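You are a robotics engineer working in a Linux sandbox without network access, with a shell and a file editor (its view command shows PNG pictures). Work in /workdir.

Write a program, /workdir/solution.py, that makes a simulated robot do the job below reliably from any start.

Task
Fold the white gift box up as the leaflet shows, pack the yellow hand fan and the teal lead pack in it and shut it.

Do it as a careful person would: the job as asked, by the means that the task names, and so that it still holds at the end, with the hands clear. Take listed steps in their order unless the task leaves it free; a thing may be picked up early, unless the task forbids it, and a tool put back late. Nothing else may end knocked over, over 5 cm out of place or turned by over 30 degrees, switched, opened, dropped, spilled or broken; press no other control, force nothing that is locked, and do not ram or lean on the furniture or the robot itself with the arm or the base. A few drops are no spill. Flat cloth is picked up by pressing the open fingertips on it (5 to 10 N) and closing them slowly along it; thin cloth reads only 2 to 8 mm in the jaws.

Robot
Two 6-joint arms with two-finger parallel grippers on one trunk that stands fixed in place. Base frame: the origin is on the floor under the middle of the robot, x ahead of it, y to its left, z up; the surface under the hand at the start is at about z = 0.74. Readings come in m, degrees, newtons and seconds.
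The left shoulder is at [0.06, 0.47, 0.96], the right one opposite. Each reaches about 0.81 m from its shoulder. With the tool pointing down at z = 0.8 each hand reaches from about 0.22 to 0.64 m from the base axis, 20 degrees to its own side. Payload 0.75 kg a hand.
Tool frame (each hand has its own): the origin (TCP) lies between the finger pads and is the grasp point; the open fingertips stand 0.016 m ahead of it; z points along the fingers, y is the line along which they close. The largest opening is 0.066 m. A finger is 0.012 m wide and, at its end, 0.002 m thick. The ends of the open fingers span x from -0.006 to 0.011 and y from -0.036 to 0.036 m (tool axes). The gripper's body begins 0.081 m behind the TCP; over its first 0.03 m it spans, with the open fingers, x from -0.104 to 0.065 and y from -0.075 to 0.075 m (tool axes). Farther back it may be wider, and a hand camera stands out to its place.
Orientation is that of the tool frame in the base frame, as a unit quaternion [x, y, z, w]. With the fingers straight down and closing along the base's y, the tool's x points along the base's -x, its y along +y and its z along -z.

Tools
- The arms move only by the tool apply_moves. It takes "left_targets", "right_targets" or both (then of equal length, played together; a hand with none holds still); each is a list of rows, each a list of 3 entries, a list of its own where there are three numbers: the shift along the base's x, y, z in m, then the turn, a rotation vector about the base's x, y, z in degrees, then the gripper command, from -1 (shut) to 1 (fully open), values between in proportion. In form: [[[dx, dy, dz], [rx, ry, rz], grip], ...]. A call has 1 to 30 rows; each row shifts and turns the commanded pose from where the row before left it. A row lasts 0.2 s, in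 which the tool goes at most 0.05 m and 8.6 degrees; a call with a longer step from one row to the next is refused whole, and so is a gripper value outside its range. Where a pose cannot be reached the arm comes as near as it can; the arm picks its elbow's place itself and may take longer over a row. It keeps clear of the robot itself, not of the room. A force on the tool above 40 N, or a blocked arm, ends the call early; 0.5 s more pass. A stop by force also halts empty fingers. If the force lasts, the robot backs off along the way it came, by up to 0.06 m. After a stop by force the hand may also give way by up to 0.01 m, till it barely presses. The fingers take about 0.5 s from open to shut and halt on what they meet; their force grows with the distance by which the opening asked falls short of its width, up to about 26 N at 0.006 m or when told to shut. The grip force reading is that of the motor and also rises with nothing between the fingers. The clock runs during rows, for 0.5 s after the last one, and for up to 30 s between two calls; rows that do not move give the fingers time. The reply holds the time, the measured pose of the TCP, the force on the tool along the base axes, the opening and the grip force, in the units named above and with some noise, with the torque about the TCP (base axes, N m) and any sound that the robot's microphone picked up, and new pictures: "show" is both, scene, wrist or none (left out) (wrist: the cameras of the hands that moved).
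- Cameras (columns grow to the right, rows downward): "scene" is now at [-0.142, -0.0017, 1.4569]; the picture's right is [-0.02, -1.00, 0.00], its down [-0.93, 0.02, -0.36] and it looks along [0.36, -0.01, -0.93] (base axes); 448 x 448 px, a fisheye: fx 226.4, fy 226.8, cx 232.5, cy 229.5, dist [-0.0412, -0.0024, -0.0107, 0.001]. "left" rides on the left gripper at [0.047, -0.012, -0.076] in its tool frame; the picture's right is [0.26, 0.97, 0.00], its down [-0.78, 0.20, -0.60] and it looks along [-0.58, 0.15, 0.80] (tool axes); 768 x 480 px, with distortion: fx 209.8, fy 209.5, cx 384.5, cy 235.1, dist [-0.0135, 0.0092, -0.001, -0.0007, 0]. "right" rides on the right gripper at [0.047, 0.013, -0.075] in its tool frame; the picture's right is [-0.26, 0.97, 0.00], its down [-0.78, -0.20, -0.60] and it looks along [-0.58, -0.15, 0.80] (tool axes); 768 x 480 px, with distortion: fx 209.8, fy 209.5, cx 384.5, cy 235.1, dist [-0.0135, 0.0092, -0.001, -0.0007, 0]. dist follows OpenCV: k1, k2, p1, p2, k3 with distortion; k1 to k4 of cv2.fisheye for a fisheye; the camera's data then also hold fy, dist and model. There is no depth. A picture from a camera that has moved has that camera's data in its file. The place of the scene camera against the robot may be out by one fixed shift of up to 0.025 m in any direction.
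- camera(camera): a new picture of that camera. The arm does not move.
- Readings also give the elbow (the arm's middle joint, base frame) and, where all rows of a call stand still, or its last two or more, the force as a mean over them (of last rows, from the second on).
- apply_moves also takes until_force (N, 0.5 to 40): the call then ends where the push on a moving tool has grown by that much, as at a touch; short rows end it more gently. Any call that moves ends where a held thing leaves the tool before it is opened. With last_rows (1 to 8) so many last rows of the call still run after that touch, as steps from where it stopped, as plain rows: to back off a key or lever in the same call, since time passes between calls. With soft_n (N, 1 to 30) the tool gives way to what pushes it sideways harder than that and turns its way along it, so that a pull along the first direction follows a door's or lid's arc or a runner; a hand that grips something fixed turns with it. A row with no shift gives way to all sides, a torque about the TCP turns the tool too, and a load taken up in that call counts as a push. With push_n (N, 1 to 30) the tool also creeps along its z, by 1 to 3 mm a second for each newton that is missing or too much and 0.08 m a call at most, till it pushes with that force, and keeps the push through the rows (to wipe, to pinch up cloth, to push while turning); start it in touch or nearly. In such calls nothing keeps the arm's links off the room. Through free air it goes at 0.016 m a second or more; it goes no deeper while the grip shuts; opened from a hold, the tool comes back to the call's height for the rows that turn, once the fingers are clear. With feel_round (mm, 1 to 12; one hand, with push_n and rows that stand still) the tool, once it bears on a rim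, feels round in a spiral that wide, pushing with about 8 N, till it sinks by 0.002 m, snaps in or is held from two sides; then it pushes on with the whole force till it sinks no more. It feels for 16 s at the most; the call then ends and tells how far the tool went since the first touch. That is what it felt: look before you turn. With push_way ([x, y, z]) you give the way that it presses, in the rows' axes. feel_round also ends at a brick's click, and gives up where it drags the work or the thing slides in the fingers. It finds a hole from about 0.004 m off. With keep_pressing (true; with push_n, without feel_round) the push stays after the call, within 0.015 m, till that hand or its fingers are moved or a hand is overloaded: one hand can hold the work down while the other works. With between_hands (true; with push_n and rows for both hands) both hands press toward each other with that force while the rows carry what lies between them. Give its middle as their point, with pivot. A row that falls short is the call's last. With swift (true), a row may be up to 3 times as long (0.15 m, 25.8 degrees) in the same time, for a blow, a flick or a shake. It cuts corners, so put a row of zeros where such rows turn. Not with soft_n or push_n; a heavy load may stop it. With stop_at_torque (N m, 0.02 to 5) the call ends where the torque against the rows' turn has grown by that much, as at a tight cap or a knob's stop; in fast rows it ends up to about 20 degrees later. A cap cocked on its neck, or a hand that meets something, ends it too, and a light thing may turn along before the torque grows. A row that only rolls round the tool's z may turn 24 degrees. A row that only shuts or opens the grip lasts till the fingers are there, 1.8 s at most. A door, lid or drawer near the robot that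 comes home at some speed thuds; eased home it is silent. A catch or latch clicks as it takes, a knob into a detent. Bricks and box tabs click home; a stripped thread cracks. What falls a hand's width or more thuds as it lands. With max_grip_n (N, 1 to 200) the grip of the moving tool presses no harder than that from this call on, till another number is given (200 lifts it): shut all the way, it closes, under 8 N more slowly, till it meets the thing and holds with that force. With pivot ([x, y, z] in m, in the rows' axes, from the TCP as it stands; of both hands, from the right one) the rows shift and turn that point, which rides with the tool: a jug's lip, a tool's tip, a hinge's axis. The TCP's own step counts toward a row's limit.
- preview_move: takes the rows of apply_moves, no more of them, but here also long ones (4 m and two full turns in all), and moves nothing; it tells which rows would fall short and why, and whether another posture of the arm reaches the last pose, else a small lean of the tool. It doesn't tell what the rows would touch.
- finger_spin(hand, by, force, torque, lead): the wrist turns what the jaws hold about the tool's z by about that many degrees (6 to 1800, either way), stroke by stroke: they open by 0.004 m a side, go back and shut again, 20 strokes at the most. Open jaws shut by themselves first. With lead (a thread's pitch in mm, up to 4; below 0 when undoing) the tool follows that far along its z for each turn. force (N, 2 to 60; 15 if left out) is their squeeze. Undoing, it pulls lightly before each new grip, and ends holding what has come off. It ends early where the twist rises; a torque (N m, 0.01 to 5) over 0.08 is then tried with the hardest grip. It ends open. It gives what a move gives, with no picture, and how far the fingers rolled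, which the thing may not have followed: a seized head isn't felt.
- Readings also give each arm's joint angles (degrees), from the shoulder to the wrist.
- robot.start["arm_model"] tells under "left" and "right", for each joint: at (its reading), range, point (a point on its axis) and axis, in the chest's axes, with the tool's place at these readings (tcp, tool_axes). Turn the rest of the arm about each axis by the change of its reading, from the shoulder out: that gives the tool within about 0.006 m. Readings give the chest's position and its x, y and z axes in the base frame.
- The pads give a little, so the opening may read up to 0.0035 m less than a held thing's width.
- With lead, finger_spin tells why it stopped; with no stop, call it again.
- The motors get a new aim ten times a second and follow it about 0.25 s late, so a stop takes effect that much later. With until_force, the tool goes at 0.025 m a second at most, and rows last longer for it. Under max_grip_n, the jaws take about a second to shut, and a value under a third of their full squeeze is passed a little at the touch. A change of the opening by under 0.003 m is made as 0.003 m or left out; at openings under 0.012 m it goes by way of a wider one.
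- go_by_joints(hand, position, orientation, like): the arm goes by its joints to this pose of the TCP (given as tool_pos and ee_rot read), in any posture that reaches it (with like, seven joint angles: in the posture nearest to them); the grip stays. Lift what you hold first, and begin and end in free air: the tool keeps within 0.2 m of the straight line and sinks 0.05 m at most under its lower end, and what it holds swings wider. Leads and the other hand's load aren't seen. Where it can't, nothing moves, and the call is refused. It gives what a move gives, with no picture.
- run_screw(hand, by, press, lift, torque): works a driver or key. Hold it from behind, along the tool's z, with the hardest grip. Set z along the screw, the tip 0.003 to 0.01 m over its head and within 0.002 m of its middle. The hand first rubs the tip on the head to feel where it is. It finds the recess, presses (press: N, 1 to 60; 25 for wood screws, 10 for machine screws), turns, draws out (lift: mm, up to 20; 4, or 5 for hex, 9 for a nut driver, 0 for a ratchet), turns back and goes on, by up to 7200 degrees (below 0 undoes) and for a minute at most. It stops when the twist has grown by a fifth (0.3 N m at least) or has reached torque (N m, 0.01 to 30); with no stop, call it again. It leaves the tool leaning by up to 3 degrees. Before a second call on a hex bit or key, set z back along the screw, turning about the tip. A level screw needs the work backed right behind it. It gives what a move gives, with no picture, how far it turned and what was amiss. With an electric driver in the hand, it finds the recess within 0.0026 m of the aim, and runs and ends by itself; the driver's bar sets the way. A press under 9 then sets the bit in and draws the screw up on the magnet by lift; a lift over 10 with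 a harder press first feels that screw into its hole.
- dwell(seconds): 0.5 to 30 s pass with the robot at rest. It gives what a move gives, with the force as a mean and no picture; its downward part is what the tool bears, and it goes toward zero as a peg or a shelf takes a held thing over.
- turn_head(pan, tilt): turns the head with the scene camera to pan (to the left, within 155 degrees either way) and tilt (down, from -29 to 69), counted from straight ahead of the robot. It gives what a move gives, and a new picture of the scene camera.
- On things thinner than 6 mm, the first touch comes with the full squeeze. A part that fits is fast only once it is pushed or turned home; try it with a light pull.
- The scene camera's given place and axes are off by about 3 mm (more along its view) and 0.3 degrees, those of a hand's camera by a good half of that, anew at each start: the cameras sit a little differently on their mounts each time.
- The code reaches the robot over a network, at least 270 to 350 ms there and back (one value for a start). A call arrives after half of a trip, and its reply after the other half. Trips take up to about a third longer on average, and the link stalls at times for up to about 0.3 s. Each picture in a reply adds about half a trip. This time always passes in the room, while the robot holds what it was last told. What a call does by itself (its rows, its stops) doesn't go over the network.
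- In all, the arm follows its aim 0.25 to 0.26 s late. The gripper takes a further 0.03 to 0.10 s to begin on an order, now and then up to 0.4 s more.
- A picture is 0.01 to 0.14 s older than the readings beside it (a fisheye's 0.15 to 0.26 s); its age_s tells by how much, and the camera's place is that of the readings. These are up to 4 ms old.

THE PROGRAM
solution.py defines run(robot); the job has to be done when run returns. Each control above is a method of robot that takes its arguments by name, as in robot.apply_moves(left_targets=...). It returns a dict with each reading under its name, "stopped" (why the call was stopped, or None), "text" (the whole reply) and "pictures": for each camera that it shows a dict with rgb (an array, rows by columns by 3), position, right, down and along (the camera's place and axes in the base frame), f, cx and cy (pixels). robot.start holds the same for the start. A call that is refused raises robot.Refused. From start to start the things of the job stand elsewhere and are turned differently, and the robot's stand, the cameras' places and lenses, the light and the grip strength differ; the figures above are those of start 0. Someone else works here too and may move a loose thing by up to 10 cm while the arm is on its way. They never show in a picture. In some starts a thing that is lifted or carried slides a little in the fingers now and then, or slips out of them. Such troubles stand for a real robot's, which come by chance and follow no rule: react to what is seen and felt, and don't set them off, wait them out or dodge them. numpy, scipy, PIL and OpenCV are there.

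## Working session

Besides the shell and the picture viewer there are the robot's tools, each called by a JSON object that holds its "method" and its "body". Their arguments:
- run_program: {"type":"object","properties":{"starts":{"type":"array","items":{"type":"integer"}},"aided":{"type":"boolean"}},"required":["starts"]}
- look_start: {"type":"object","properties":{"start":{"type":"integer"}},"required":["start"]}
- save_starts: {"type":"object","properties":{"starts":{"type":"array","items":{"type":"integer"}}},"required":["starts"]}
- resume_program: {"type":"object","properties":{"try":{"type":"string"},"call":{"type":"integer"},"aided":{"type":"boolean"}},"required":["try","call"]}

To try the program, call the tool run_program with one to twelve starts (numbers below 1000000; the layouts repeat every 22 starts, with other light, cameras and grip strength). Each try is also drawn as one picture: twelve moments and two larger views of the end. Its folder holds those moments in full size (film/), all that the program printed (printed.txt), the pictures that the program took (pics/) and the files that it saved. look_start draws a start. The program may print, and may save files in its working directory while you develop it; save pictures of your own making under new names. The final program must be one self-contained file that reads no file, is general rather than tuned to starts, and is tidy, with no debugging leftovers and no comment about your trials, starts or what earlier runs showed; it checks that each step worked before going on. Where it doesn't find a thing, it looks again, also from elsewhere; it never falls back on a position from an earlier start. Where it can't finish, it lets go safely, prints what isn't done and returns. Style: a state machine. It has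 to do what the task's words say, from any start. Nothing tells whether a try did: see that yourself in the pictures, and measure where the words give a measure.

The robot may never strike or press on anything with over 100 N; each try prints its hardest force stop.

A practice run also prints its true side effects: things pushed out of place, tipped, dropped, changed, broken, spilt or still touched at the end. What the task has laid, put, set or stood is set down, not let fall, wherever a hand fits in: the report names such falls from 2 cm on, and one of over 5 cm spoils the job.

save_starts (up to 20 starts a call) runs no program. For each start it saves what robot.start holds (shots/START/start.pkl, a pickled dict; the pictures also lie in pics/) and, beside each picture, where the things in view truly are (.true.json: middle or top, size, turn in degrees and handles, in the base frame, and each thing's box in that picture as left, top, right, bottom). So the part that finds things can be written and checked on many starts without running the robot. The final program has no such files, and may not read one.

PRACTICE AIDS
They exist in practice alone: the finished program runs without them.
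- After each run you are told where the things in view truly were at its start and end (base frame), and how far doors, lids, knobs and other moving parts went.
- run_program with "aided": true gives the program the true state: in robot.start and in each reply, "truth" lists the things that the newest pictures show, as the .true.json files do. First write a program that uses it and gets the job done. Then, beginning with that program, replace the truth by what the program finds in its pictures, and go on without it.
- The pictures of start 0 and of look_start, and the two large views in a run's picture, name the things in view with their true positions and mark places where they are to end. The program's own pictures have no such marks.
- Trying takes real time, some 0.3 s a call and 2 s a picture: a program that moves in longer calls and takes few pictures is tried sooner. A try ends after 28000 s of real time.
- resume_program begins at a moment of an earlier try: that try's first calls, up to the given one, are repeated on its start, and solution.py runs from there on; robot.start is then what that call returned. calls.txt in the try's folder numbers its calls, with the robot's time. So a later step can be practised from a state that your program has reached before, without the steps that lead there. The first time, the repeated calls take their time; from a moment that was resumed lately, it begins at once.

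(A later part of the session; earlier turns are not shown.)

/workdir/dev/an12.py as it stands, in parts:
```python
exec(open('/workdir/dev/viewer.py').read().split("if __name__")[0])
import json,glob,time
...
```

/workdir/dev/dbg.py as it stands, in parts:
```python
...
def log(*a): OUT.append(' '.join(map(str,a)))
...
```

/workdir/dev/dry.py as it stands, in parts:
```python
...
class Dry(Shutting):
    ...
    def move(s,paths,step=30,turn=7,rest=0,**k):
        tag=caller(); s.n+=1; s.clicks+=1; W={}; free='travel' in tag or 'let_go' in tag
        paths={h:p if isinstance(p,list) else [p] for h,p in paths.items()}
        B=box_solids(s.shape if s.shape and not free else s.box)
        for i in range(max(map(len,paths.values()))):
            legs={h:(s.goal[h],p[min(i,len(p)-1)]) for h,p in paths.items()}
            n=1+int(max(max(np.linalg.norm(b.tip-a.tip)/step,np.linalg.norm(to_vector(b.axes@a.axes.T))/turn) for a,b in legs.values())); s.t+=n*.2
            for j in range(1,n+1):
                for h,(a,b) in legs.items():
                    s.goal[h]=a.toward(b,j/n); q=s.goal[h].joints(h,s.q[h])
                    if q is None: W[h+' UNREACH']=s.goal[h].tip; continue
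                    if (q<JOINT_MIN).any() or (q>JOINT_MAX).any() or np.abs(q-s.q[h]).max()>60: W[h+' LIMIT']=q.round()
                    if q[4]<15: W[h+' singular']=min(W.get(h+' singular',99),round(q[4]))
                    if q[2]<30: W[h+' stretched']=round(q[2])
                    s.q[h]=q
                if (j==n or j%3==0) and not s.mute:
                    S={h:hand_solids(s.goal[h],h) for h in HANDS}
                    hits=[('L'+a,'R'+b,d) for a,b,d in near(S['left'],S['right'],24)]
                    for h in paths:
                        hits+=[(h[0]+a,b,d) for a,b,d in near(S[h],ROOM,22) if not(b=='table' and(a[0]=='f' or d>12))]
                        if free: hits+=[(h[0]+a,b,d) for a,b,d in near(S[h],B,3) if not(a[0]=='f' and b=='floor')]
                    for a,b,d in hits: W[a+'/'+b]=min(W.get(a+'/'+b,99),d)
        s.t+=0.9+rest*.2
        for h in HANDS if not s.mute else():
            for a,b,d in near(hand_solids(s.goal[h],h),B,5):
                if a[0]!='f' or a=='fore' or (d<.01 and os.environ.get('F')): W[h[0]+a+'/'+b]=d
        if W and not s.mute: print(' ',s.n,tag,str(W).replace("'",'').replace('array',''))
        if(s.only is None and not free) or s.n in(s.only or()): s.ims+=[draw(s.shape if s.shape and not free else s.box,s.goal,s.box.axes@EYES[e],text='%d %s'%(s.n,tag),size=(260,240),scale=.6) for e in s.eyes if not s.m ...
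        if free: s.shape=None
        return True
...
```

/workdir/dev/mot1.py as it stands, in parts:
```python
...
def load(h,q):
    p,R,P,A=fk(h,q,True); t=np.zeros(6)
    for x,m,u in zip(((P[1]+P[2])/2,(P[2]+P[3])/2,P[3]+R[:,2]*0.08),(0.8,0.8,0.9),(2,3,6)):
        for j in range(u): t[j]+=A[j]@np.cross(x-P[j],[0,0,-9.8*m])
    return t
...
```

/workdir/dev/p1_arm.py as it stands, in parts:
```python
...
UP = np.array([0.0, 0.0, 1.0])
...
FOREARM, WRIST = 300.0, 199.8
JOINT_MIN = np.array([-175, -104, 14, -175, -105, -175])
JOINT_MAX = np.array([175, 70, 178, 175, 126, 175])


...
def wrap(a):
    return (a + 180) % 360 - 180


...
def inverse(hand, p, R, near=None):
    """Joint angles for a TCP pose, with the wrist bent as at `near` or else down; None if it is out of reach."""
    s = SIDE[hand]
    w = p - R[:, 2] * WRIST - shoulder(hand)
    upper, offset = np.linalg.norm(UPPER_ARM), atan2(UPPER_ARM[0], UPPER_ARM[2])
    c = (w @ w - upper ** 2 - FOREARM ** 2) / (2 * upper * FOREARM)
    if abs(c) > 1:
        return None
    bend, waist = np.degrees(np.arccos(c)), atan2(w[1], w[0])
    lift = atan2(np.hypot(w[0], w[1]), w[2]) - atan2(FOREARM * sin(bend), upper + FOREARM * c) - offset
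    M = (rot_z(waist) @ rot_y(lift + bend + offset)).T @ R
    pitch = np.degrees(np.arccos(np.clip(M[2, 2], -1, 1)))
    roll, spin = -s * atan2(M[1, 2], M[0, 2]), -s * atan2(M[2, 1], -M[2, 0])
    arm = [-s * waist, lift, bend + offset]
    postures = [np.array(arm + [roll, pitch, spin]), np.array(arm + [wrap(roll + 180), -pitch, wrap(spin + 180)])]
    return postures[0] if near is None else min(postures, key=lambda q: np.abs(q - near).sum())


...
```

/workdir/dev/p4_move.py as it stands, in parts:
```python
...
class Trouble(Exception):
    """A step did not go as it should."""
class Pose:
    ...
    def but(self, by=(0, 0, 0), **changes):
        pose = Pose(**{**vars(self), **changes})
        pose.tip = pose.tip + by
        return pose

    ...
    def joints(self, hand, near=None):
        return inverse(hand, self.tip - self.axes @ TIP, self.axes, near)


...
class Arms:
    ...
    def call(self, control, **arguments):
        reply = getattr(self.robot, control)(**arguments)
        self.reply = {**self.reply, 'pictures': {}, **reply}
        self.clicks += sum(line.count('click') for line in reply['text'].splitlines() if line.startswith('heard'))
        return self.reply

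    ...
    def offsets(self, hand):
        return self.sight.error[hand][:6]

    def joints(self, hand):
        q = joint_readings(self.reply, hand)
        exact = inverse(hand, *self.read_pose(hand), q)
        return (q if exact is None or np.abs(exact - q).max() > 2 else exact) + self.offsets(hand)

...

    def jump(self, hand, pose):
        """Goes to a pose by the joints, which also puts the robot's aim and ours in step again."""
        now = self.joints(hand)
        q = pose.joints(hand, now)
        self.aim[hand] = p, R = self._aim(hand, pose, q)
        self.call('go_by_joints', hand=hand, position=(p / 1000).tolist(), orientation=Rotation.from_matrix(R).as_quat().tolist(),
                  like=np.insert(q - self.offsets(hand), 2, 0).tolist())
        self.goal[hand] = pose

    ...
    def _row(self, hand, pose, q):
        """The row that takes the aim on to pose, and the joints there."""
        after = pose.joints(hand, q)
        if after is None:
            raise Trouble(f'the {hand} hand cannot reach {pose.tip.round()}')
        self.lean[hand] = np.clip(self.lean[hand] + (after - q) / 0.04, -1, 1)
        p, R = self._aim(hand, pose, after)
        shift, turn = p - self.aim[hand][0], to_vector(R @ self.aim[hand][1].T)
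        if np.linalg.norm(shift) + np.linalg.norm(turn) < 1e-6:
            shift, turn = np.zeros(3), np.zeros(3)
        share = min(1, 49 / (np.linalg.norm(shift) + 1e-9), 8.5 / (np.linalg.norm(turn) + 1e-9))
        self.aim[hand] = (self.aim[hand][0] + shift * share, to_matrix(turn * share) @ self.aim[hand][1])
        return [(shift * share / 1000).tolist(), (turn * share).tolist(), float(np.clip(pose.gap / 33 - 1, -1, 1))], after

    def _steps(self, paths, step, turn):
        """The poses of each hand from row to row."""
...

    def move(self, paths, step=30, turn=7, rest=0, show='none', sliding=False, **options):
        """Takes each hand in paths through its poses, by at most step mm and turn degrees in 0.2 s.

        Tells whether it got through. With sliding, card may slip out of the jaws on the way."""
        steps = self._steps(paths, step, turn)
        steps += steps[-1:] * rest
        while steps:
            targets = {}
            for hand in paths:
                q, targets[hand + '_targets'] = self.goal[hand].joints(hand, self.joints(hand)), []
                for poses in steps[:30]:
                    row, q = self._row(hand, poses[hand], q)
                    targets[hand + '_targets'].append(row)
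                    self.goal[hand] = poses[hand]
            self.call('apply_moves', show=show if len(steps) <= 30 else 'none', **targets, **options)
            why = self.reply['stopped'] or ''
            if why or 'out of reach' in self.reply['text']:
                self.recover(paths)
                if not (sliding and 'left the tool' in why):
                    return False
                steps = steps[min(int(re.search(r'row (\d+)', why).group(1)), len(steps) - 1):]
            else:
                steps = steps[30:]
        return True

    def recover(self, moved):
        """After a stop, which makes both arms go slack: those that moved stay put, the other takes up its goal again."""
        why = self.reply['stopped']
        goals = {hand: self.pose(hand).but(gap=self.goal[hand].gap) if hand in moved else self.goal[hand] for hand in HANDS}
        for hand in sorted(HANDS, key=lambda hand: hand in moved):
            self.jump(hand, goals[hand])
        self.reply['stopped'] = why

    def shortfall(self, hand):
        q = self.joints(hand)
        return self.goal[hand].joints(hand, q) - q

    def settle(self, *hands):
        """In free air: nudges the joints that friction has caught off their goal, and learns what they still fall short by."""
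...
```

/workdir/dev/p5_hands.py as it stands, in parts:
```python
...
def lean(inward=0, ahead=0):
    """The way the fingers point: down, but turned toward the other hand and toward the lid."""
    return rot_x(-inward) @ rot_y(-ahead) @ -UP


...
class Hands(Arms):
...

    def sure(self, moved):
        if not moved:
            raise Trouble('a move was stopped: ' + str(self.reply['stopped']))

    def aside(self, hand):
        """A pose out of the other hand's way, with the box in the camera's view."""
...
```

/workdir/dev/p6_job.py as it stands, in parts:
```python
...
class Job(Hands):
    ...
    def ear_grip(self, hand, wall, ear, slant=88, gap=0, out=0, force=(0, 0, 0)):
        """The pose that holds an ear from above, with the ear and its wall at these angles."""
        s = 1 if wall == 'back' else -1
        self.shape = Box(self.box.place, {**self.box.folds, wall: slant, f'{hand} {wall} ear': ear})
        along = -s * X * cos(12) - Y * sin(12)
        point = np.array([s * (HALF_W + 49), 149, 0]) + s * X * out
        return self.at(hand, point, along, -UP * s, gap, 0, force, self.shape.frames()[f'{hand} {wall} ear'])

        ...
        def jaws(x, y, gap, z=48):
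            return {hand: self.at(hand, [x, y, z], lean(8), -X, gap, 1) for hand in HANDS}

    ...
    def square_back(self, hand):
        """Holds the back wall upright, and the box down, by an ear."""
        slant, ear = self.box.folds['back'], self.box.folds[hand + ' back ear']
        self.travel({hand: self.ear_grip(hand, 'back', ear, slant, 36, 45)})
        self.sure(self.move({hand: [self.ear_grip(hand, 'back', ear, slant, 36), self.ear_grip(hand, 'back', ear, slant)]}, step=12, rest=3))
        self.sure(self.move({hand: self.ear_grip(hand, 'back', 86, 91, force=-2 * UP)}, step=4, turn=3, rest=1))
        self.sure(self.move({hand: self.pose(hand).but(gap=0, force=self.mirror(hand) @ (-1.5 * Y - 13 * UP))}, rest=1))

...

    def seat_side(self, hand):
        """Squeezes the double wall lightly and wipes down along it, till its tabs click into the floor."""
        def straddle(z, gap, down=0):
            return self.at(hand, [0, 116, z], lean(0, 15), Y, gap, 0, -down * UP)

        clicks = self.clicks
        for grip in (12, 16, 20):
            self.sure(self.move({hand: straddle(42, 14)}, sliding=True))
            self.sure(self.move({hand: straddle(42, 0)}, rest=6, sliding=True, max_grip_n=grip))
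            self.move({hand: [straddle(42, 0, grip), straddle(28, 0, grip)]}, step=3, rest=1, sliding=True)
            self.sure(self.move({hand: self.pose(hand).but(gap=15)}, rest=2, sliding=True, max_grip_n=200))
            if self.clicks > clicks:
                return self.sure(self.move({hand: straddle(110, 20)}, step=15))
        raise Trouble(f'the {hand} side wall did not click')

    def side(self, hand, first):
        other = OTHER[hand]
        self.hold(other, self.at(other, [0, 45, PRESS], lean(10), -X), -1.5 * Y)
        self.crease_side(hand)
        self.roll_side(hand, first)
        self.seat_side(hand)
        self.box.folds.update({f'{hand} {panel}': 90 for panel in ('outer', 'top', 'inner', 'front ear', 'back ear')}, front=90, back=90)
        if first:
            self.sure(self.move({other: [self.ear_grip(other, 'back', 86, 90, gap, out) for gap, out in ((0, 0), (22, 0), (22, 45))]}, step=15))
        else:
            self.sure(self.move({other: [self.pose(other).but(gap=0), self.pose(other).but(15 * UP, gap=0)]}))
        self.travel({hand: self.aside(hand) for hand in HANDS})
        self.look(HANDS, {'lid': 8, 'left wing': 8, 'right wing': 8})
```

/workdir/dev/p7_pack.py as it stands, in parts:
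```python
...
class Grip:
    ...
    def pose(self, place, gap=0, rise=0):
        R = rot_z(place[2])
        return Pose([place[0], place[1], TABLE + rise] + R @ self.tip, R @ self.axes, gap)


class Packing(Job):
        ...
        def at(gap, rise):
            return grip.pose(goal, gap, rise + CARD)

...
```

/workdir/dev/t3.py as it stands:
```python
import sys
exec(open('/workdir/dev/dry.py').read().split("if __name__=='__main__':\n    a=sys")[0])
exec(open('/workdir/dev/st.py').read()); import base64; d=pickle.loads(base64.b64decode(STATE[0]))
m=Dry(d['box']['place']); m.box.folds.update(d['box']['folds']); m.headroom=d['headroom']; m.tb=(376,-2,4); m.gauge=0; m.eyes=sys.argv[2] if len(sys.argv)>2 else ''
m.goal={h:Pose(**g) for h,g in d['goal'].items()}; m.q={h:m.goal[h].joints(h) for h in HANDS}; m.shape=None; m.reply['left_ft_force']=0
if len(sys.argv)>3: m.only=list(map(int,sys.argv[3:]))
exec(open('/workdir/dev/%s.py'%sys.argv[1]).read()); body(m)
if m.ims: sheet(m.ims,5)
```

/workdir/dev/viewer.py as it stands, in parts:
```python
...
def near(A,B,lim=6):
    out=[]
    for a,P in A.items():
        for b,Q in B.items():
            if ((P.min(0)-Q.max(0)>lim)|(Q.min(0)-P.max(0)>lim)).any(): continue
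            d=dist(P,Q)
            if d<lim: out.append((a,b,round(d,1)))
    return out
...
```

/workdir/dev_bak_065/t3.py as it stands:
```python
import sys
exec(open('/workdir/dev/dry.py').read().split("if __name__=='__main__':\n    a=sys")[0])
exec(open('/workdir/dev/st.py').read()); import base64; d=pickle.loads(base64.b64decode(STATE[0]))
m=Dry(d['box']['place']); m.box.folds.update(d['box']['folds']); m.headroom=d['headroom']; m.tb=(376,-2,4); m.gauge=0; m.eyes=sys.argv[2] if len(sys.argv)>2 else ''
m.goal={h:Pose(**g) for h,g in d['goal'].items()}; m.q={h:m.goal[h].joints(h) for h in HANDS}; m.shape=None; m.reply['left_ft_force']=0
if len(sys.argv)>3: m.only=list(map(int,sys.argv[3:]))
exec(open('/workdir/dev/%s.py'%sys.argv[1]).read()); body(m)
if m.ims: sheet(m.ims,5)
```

```bash
cd /workdir; python3 - <<'E'
p='dev/p1_arm.py'; s=open(p).read()
s=s.replace("key=lambda q: np.abs(q - near).sum())","key=lambda q: np.abs(wrap(q - near)).sum())")
s=s.replace("""JOINT_MIN = np.array([-175, -104, 14, -175, -105, -175])
JOINT_MAX = np.array([175, 70, 178, 175, 126, 175])
""","""SPIN_LIMIT = 172
""")
open(p,'w').write(s)
p='dev/viewer.py'; s=open(p).read()
s=s.replace("ROOM={","JOINT_MIN = np.array([-175, -104, 14, -175, -105, -175]); JOINT_MAX = np.array([175, 70, 178, 175, 126, 175])\nROOM={",1)
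open(p,'w').write(s)
p='dev/p4_move.py'; s=open(p).read()
s=s.replace("""        self.lean[hand] = np.clip(self.lean[hand] + (after - q) / 0.04, -1, 1)
""","""        after[5] = np.clip(q[5] + wrap(after[5] - q[5]), *(self.offsets(hand)[5] + np.array([-1, 1]) * SPIN_LIMIT))
        self.lean[hand] = np.clip(self.lean[hand] + (after - q) / 0.04, -1, 1)
""")
s=s.replace("q, targets[hand + '_targets'] = self.goal[hand].joints(hand, self.joints(hand)), []","q, targets[hand + '_targets'] = self.goal_joints(hand), []")
s=s.replace("""    def shortfall(self, hand):
        q = self.joints(hand)
        return self.goal[hand].joints(hand, q) - q
""","""    def shortfall(self, hand):
        return self.goal_joints(hand) - self.joints(hand)
""")
s=s.replace("""    def jump(self, hand, pose):""","""    def solve(self, hand, pose, near):
        \"\"\"The joint angles for a pose that are next to `near`, with the wrist's spin kept off its stop.\"\"\"
        q = pose.joints(hand, near)
        if q is None:
            raise Trouble(f'the {hand} hand cannot reach {pose.tip.round()}')
        q[5] = np.clip(near[5] + wrap(q[5] - near[5]), *(self.offsets(hand)[5] + np.array([-1, 1]) * SPIN_LIMIT))
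        return q

    def goal_joints(self, hand):
        return self.solve(hand, self.goal[hand], self.joints(hand))

    def jump(self, hand, pose):""")
s=s.replace("""        now = self.joints(hand)
        q = pose.joints(hand, now)
""","""        q = self.solve(hand, pose, self.joints(hand))
""")
a=s.index("        after = pose.joints(hand, q)\n"); b=s.index("        self.lean[hand] = np.clip(self.lean[hand] + (after - q)")
s=s[:a]+"        after = self.solve(hand, pose, q)\n"+s[b:]
a=s.index("    def move(self"); b=s.index("    def recover")
s=s[:a]+'''    def move(self, paths, step=30, turn=7, rest=0, show='none', sliding=False, **options):
        """Takes each hand in paths through its poses, by at most step mm and turn degrees in 0.2 s.

        One jolt on the way is borne with. With sliding, card may also slip out of the jaws."""
        steps, jolts = self._steps(paths, step, turn), 0
        steps += steps[-1:] * rest
        while steps:
            targets = {}
            for hand in paths:
                q, targets[hand + '_targets'] = self.goal_joints(hand), []
                for poses in steps[:30]:
                    row, q = self._row(hand, poses[hand], q)
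                    targets[hand + '_targets'].append(row)
                    self.goal[hand] = poses[hand]
            self.call('apply_moves', show=show if len(steps) <= 30 else 'none', **targets, **options)
            why = self.reply['stopped'] or ('a pose is out of reach' if 'out of reach' in self.reply['text'] else '')
            if not why:
                steps = steps[30:]
                continue
            self.recover(paths)
            jolts += 'force' in why
            row = re.search(r'row (\\d+)', why)
            if not row or not (sliding if 'left the tool' in why else 'force' in why and jolts < 2):
                raise Trouble(why)
            steps = steps[min(int(row.group(1)), len(steps) - 1):]

'''+s[b:]
s=s.replace("""        why = self.reply['stopped']
        goals =""","""        goals =""").replace("""        self.reply['stopped'] = why
""","")
open(p,'w').write(s)
import re
for p in('dev/p5_hands.py','dev/p6_job.py','dev/p7_pack.py','dev/p8_lid.py'):
    s=open(p).read()
    s=re.sub(r"self\.sure\((self\.move\(.*\))\)\n",r"\1\n",s)
    s=s.replace('''    def sure(self, moved):
        if not moved:
            raise Trouble('a move was stopped: ' + str(self.reply['stopped']))

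''','')
    open(p,'w').write(s)
p='dev/p6_job.py'; s=open(p).read()
a=s.index("    def seat_side"); b=s.index("    def side(self")
s=s[:a]+'''    def seat_side(self, hand):
        """Squeezes the double wall together, then presses on its top till the tabs click into the floor."""
        def straddle(z, gap):
            return self.at(hand, [0, 116, z], lean(0, 15), Y, gap)

        def on_top(z, down=0):
            return self.at(hand, [0, 115, z], lean(5, 15), X, force=-down * UP)

        clicks = self.clicks
        self.move({hand: straddle(38, 14)}, sliding=True)
        self.move({hand: straddle(38, 0)}, rest=4, sliding=True)
        self.move({hand: straddle(38, 18)}, rest=1, sliding=True)
        self.move({hand: [straddle(100, 18), on_top(100), on_top(86)]}, step=20)
        self.settle(hand)
        for down in (0, 8, 14, 20, 26):
            self.move({hand: on_top(78, down)}, step=4, rest=1)
            if self.clicks > clicks:
                return self.move({hand: [on_top(78), on_top(110)]}, step=15)
        raise Trouble(f'the {hand} side wall did not click')

'''+s[b:]
s=s.replace("self.ear_grip(hand, 'back', 86, 91, force=-2 * UP)","self.ear_grip(hand, 'back', 86, 88.5, force=-2 * UP)")
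open(p,'w').write(s)
E
grep -n "sure" dev/p*.py; cat > dev/b2.py <<'E'
def body(m):
    m.seat_side('left')
E
./mr b2 066_start5 180; timeout 100 python3 dev/t3.py b2 
```

```text
dev/p7_pack.py:84:        """Moves a held thing, and makes sure that it is still in the jaws."""
roll_side<side 442.6
```

{"method": "resume_program", "body": {"try": "066_start5", "call": 180, "aided": true}}

```text
start 5: the program ran to its end; ended at 462 s after 10 calls; force stops 0; side effects: gift box right back ear is still touched; gift box left roll is still touched; picture: runs/067_start5/film.png
truly, at the start (base frame, m): white gift box middle [0.341, 0.078, 0.741], turned -114.0 degrees; yellow hand fan middle [0.553, 0.484, 0.774], turned 107.0 degrees; white gift box inside top [0.344, 0.076, 0.742], turned -114.0 degrees; teal lead pack middle [0.51, -0.275, 0.751], turned -106.0 degrees; white gift box right back ear middle [0.366, -0.086, 0.741], turned to 0.0 degrees (shut 90.0, open 0.0); white gift box right outer wall middle [0.278, -0.065, 0.741], turned to -0.0 degrees (shut 90.0, open 0.0); white gift box right wall top middle [0.262, -0.101, 0.741], turned to 0.0 degrees (shut 90.0, open 0.0); white gift box right inner wall middle [0.246, -0.137, 0.741], turned to 0.0 degrees (shut 90.0, open 0.0); white gift box right lid wing middle [0.45, -0.122, 0.741], turned to 0.0 degrees (shut 90.0, open 0.0); white gift box back wall middle [0.424, 0.041, 0.741], turned to -0.0 degrees (shut 90.0, open 0.0); white gift box right front ear middle [0.203, -0.014, 0.741], turned to -0.0 degrees (shut 90.0, open 0.0); white gift box lid middle [0.506, 0.005, 0.741], turned to -0.0 degrees (shut 90.0, open 0.0); white gift box front wall middle [0.258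, 0.114, 0.741], turned to -0.0 degrees (shut 90.0, open 0.0); white gift box tuck flap middle [0.586, -0.03, 0.741], turned to -0.0 degrees (shut 90.0, open 0.0); white gift box left back ear middle [0.479, 0.17, 0.741], turned to 0.0 degrees (shut 90.0, open 0.0); white gift box left lid wing middle [0.562, 0.131, 0.741], turned to 0.0 degrees (shut 90.0, open 0.0)
truly, at the end (base frame, m): white gift box middle [0.382, -0.019, 0.741], turned -85.0 degrees; yellow hand fan middle [0.416, 0.454, 0.778], turned -180.0 degrees; white gift box inside top [0.386, -0.018, 0.742], turned -85.0 degrees; teal lead pack middle [0.412, -0.376, 0.751], turned 180.0 degrees; white gift box left wall top middle [0.371, 0.098, 0.816], turned to 80.7 degrees (shut 90.0, open 0.0); white gift box right back ear middle [0.422, -0.132, 0.776], turned to 87.9 degrees (shut 90.0, open 0.0); white gift box left inner wall middle [0.373, 0.078, 0.785], turned to 71.0 degrees (shut 90.0, open 0.0); white gift box left outer wall middle [0.371, 0.1, 0.779], turned to 88.6 degrees (shut 90.0, open 0.0); white gift box right front ear middle [0.361, -0.138, 0.778], turned to 88.2 degrees (shut 90.0, open 0.0); white gift box left front ear middle [0.34, 0.094, 0.778], turned to 89.3 degrees (shut 90.0, open 0.0); white gift box right outer wall middle [0.396, -0.174, 0.741], turned to 0.2 degrees (shut 90.0, open 0.0); white gift box right wall top middle [0.4, -0.214, 0.741], turned to -0.0 degrees (shut 90.0, open 0.0); white gift box left lid wing middle [0.473, 0.104, 0.849], turned to 80.9 degrees (shut 90.0, open 0.0); white gift box back wall middle [0.435, -0.014, 0.779], turned to 91.1 degrees (shut 90.0, open 0.0); white gift box right inner wall middle [0.403, -0.253, 0.741],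 turned to -0.0 degrees (shut 90.0, open 0.0); white gift box front wall middle [0.327, -0.024, 0.778], turned to 86.6 degrees (shut 90.0, open 0.0)
truly, parts that move: white gift box right back ear turns from 90 (shut) to 0 (open) degrees: 0 at the start, -73.3 to 152.1 on the way, 87.9 at the end; white gift box right outer wall turns from 90 (shut) to 0 (open) degrees: -0 at the start, -0.1 to 1.2 on the way, 0.2 at the end; white gift box right wall top turns from 90 (shut) to 0 (open) degrees: 0 at the start, 0 to 0.3 on the way, -0 at the end; white gift box right inner wall turns from 90 (shut) to 0 (open) degrees: 0 at the start, 0 to 0.2 on the way, -0 at the end; white gift box right lid wing turns from 90 (shut) to 0 (open) degrees: 0 at the start, 0 to 172 on the way, 90.3 at the end; white gift box back wall turns from 90 (shut) to 0 (open) degrees: -0 at the start, -0 to 164.8 on the way, 91.1 at the end; white gift box right front ear turns from 90 (shut) to 0 (open) degrees: -0 at the start, -75.4 to 166.5 on the way, 88.2 at the end; white gift box lid turns from 90 (shut) to 0 (open) degrees: -0 at the start, -140 to 0.1 on the way, -85.9 at the end
<run_path>.Trouble: the left side wall did not click ['body:1451', 'seat_side:1127']
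n190 real 37 (382, -19, 5.0, 0) back=91 front=87 lbe=89 lfe=89 li=71 lo=89 lt=81 lw=81 lid=-86 rbe=88 rfe=88 rw=90
```

```bash
cd /workdir; cat runs/067_start5/dbg.txt; python3 - <<'E'
import pickle
for run,a,b in(('066_start5',176,192),('066_start1',173,185),('066_start14',160,167),('066_start14',202,205),('067_start5',181,190)):
    L=pickle.load(open(f'/workdir/runs/{run}/log.pkl','rb')); h='right' if a>200 else 'left'
    print(run,' '.join('%d:%.1f/%.1f/%.1f=%.1f'%(l['n'],*[l['tf'][h+' '+k] for k in('outer','top','inner')],sum(l['tf'][h+' '+k] for k in('outer','top','inner'))) for l in L if a<=l['n']<=b))
E
```

```text
#181 seat_side l e[ 2 -2  3] | 
#182 seat_side l e[ 2 -2  3] w5.4 | li=110
#183 seat_side l e[ 2 -2  3] | box=(383,-19,5.0,0) li=106
#184 seat_side l e[4 0 3] | li=96
#185 settle<seat_side l e[3 1 1] | li=93
#186 seat_side l e[1 0 2] | li=90
#187 seat_side l e[0 1 0] | box=(382,-19,5.0,0) li=84 lt=75
#188 seat_side l e[0 1 0] | li=77 lt=80
#189 seat_side l e[0 2 0] | li=74
#190 seat_side l e[0 2 0] | li=71
066_start5 176:88.5/51.0/61.3=200.8 177:88.7/52.7/66.5=207.9 178:89.9/62.6/84.3=236.8 179:90.2/68.8/95.2=254.2 180:90.2/70.0/103.7=263.9 181:90.1/70.2/105.2=265.5 182:90.0/70.5/109.7=270.2 183:89.8/73.0/107.2=270.0 184:89.8/72.8/106.4=269.0 185:89.8/72.7/106.6=269.1 186:89.9/72.3/107.9=270.1 187:89.9/73.6/106.6=270.1 188:89.8/73.1/106.2=269.1 189:89.8/73.0/106.3=269.1 190:89.9/72.7/107.5=270.1 191:89.9/73.9/106.3=270.1 192:89.8/74.6/104.8=269.2
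066_start1 173:90.3/71.9/103.2=265.4 174:90.2/72.4/103.4=266.0 175:89.9/71.9/108.2=270.0 176:89.8/73.5/106.7=270.0 177:89.8/73.6/105.6=269.0 178:89.8/73.6/105.7=269.1 179:89.8/73.1/107.1=270.0 180:89.8/74.5/105.7=270.0 181:89.8/75.2/104.2=269.2 182:89.8/75.3/105.0=270.1 183:89.8/75.2/105.0=270.0 184:89.8/77.2/103.0=270.0 185:89.8/78.1/101.2=269.1
066_start14 160:89.4/85.6/84.1=259.1 161:89.5/81.9/90.2=261.6 162:90.1/75.7/99.3=265.1 163:89.7/73.5/103.6=266.8 164:89.7/73.5/103.6=266.8 165:89.9/72.1/108.1=270.1 166:89.7/94.9/85.5=270.1 167:89.7/93.9/85.5=269.1
066_start14 202:89.4/81.5/90.4=261.3 203:90.3/75.6/98.2=264.1 204:89.8/89.0/91.4=270.2 205:89.7/89.2/91.1=270.0
067_start5 181:90.1/70.4/104.4=264.9 182:89.9/70.1/110.1=270.1 183:89.8/70.9/106.0=266.7 184:89.5/70.9/95.8=256.2 185:89.4/70.9/93.0=253.3 186:89.3/70.9/90.5=250.7 187:89.0/74.7/84.4=248.1 188:88.8/79.5/77.3=245.6 189:88.8/80.1/74.4=243.3 190:88.6/80.6/71.3=240.5
```

```bash
cd /workdir; python3 - <<'E'
p='dev/p6_job.py'; s=open(p).read()
a=s.index("    def seat_side"); b=s.index("    def side(self")
s=s[:a]+'''    def seat_side(self, hand):
        """Squeezes the double wall and wipes down along it, which sets its tabs in the floor's slots.

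        Unless they click home with that, the fingertips press on the wall's top."""
        def straddle(z, gap, down=0):
            return self.at(hand, [0, 116, z], lean(0, 15), Y, gap, 0, -down * UP)

        def on_top(z, down=0):
            return self.at(hand, [0, 113.5, z], lean(-10, 15), X, force=-down * UP)

        clicks = self.clicks
        for grip in (14, 18):
            self.move({hand: straddle(42, 14)}, sliding=True)
            self.move({hand: straddle(42, 0)}, rest=6, sliding=True, max_grip_n=grip)
            self.move({hand: [straddle(42, 0, 12), straddle(28, 0, 12)]}, step=3, rest=1, sliding=True)
            self.move({hand: self.pose(hand).but(gap=15)}, rest=2, sliding=True, max_grip_n=200)
            if self.clicks > clicks:
                return self.move({hand: straddle(110, 20)}, step=15)
        self.move({hand: [straddle(100, 18), on_top(100), on_top(86)]}, step=20)
        self.settle(hand)
        for down in (8, 15, 22):
            self.move({hand: [on_top(78), on_top(78, down)] if down == 8 else on_top(78, down)}, step=4, rest=1)
            if self.clicks > clicks:
                return self.move({hand: [on_top(78), on_top(110)]}, step=15)
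        raise Trouble(f'the {hand} side wall did not click')

'''+s[b:]
open(p,'w').write(s)
E
./mr b2 066_start5 180; sed -i 's/s.clicks+=1; //' dev/dry.py; timeout 100 python3 dev/t3.py b2 2>&1 | grep -v "^ *\(File\|exec\|~\|\^\)" | cut -c1-200; sed -i 's/tag=caller(); s.n+=1; /tag=caller(); s.n+=1; s.clicks+=1; /' dev/dry.py
```

```text
roll_side<side 442.6
Traceback (most recent call last):
Trouble: the left side wall did not click
```

{"method": "resume_program", "body": {"try": "066_start5", "call": 180, "aided": true}}

```text
start 5: the program ran to its end; ended at 471 s after 13 calls; force stops 0; side effects: gift box right back ear is still touched; gift box left roll is still touched; picture: runs/068_start5/film.png
truly, at the start (base frame, m): white gift box middle [0.341, 0.078, 0.741], turned -114.0 degrees; yellow hand fan middle [0.553, 0.484, 0.774], turned 107.0 degrees; white gift box inside top [0.344, 0.076, 0.742], turned -114.0 degrees; teal lead pack middle [0.51, -0.275, 0.751], turned -106.0 degrees; white gift box right back ear middle [0.366, -0.086, 0.741], turned to 0.0 degrees (shut 90.0, open 0.0); white gift box right outer wall middle [0.278, -0.065, 0.741], turned to -0.0 degrees (shut 90.0, open 0.0); white gift box right wall top middle [0.262, -0.101, 0.741], turned to 0.0 degrees (shut 90.0, open 0.0); white gift box right inner wall middle [0.246, -0.137, 0.741], turned to 0.0 degrees (shut 90.0, open 0.0); white gift box right lid wing middle [0.45, -0.122, 0.741], turned to 0.0 degrees (shut 90.0, open 0.0); white gift box back wall middle [0.424, 0.041, 0.741], turned to -0.0 degrees (shut 90.0, open 0.0); white gift box right front ear middle [0.203, -0.014, 0.741], turned to -0.0 degrees (shut 90.0, open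 0.0); white gift box lid middle [0.506, 0.005, 0.741], turned to -0.0 degrees (shut 90.0, open 0.0); white gift box front wall middle [0.258, 0.114, 0.741], turned to -0.0 degrees (shut 90.0, open 0.0); white gift box tuck flap middle [0.586, -0.03, 0.741], turned to -0.0 degrees (shut 90.0, open 0.0); white gift box left back ear middle [0.479, 0.17, 0.741], turned to 0.0 degrees (shut 90.0, open 0.0); white gift box left lid wing middle [0.562, 0.131, 0.741], turned to 0.0 degrees (shut 90.0, open 0.0)
truly, at the end (base frame, m): white gift box middle [0.377, -0.018, 0.741], turned -83.0 degrees; yellow hand fan middle [0.416, 0.454, 0.778], turned -180.0 degrees; white gift box inside top [0.381, -0.017, 0.742], turned -83.0 degrees; teal lead pack middle [0.412, -0.376, 0.751], turned 180.0 degrees; white gift box left wall top middle [0.363, 0.098, 0.817], turned to 74.0 degrees (shut 90.0, open 0.0); white gift box right back ear middle [0.419, -0.13, 0.776], turned to 88.8 degrees (shut 90.0, open 0.0); white gift box left inner wall middle [0.364, 0.095, 0.78], turned to 105.0 degrees (shut 90.0, open 0.0); white gift box left outer wall middle [0.363, 0.1, 0.779], turned to 89.8 degrees (shut 90.0, open 0.0); white gift box right front ear middle [0.359, -0.137, 0.778], turned to 88.1 degrees (shut 90.0, open 0.0); white gift box left back ear middle [0.392, 0.101, 0.776], turned to 89.5 degrees (shut 90.0, open 0.0); white gift box left front ear middle [0.332, 0.094, 0.778], turned to 89.5 degrees (shut 90.0, open 0.0); white gift box right outer wall middle [0.395, -0.173, 0.741], turned to 0.5 degrees (shut 90.0, open 0.0); white gift box right lid wing middle [0.491, -0.115, 0.849], turned to 90.3 degrees (shut 90.0, open 0.0); white gift box left lid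 wing middle [0.464, 0.108, 0.849], turned to 80.9 degrees (shut 90.0, open 0.0); white gift box right wall top middle [0.4, -0.212, 0.742], turned to -0.0 degrees (shut 90.0, open 0.0); white gift box back wall middle [0.429, -0.012, 0.779], turned to 91.2 degrees (shut 90.0, open 0.0)
truly, parts that move: white gift box right back ear turns from 90 (shut) to 0 (open) degrees: 0 at the start, 0 to 89 on the way, 88.8 at the end; white gift box right outer wall turns from 90 (shut) to 0 (open) degrees: -0 at the start, -0 to 1.1 on the way, 0.5 at the end; white gift box right wall top turns from 90 (shut) to 0 (open) degrees: 0 at the start, 0 to 0 on the way, -0 at the end; white gift box right inner wall turns from 90 (shut) to 0 (open) degrees: 0 at the start, 0 to 0 on the way, -0 at the end; white gift box right lid wing turns from 90 (shut) to 0 (open) degrees: 0 at the start, 0 to 90.3 on the way, 90.3 at the end; white gift box back wall turns from 90 (shut) to 0 (open) degrees: -0 at the start, -0 to 91.2 on the way, 91.2 at the end; white gift box right front ear turns from 90 (shut) to 0 (open) degrees: -0 at the start, -0 to 88.2 on the way, 88.1 at the end; white gift box lid turns from 90 (shut) to 0 (open) degrees: -0 at the start, -0 to -0 on the way, -0 at the end
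<run_path>.Trouble: the left side wall did not click ['body:1457', 'seat_side:1133']
n193 real 50 (377, -18, 7.0, 0) back=91 front=87 lbe=90 lfe=90 li=105 lo=90 lt=74 lw=81 lid=-86 rbe=89 rfe=88 rw=90
```

```bash
cd /workdir; cat runs/068_start5/dbg.txt
```

```text
#181 seat_side l e[ 2 -2  2] | 
#182 seat_side l e[ 1 -2  3] w5.7 | li=110
#183 seat_side l e[-1 -2 12] w6.0 | box=(382,-19,6.0,0) li=108 lt=72
#184 seat_side l e[-1  4 -3] | box=(381,-19,6.0,0)
#185 seat_side l e[2 2 0] | 
#186 seat_side l e[ 2 -2  3] w5.7 | box=(381,-19,6.0,1)
#187 seat_side l e[-2 -1 12] w5.7 | box=(378,-19,7.0,0) lt=74
#188 seat_side l e[-1  4 -1] | box=(378,-18,7.0,0) li=106
#189 seat_side l e[3 2 2] | box=(377,-18,7.0,0)
#190 settle<seat_side l e[3 2 0] | 
#191 seat_side l e[0 1 0] | 
#192 seat_side l e[0 2 0] | 
#193 seat_side l e[0 2 0] | 
```

```bash
cd /workdir; ls; ls dev; cat mr; wc -l dev/p*.py dev/st.py dev/dbg.py
```

```text
__pycache__
all_left.png
all_scene.png
dev
dev_bak_065
geo.py
mk
mr
pics
runs
shots
solution.py
start0
tab.py
v.png
aim.py
an1.py
an10.py
an11.py
an12.py
an2.py
an3.py
an4.py
an5.py
an6.py
an7.py
an8.py
an9.py
b1.py
b2.py
b3.py
b4.py
b5.py
b6.py
b7.py
b8.py
dall
dbg.py
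drift.py
dry.py
e1.py
e2.py
e3.py
e4.py
e5.py
e6.py
ft.py
kin.py
lg.py
mot0.py
mot1.py
ov.py
p1_arm.py
p2_box.py
p3_see.py
p3t_things.py
p4_move.py
p5_hands.py
p6_job.py
p7_pack.py
p8_lid.py
roof.py
scoops.py
sec
sheet.py
st.py
state.py
t1.py
t2.py
t3.py
t4.py
t5.py
t6.py
viewer.py
vis.py
x0.py
x1.py
x2.py
x3.py
x4.py
x5.py
#!/bin/bash
# mr BODY [RUN CALL] : build with the debug harness, optionally from a saved moment
cd /workdir/dev; ST=""
if [ -n "$2" ]; then python3 state.py $2 $3; ST=st.py; fi
../mk p[1-9]*_*.py $ST dbg.py $1.py
  121 dev/p1_arm.py
  118 dev/p2_box.py
  237 dev/p3_see.py
  102 dev/p3t_things.py
  180 dev/p4_move.py
  123 dev/p5_hands.py
  268 dev/p6_job.py
  139 dev/p7_pack.py
   93 dev/p8_lid.py
    1 dev/st.py
   73 dev/dbg.py
 1455 total
```

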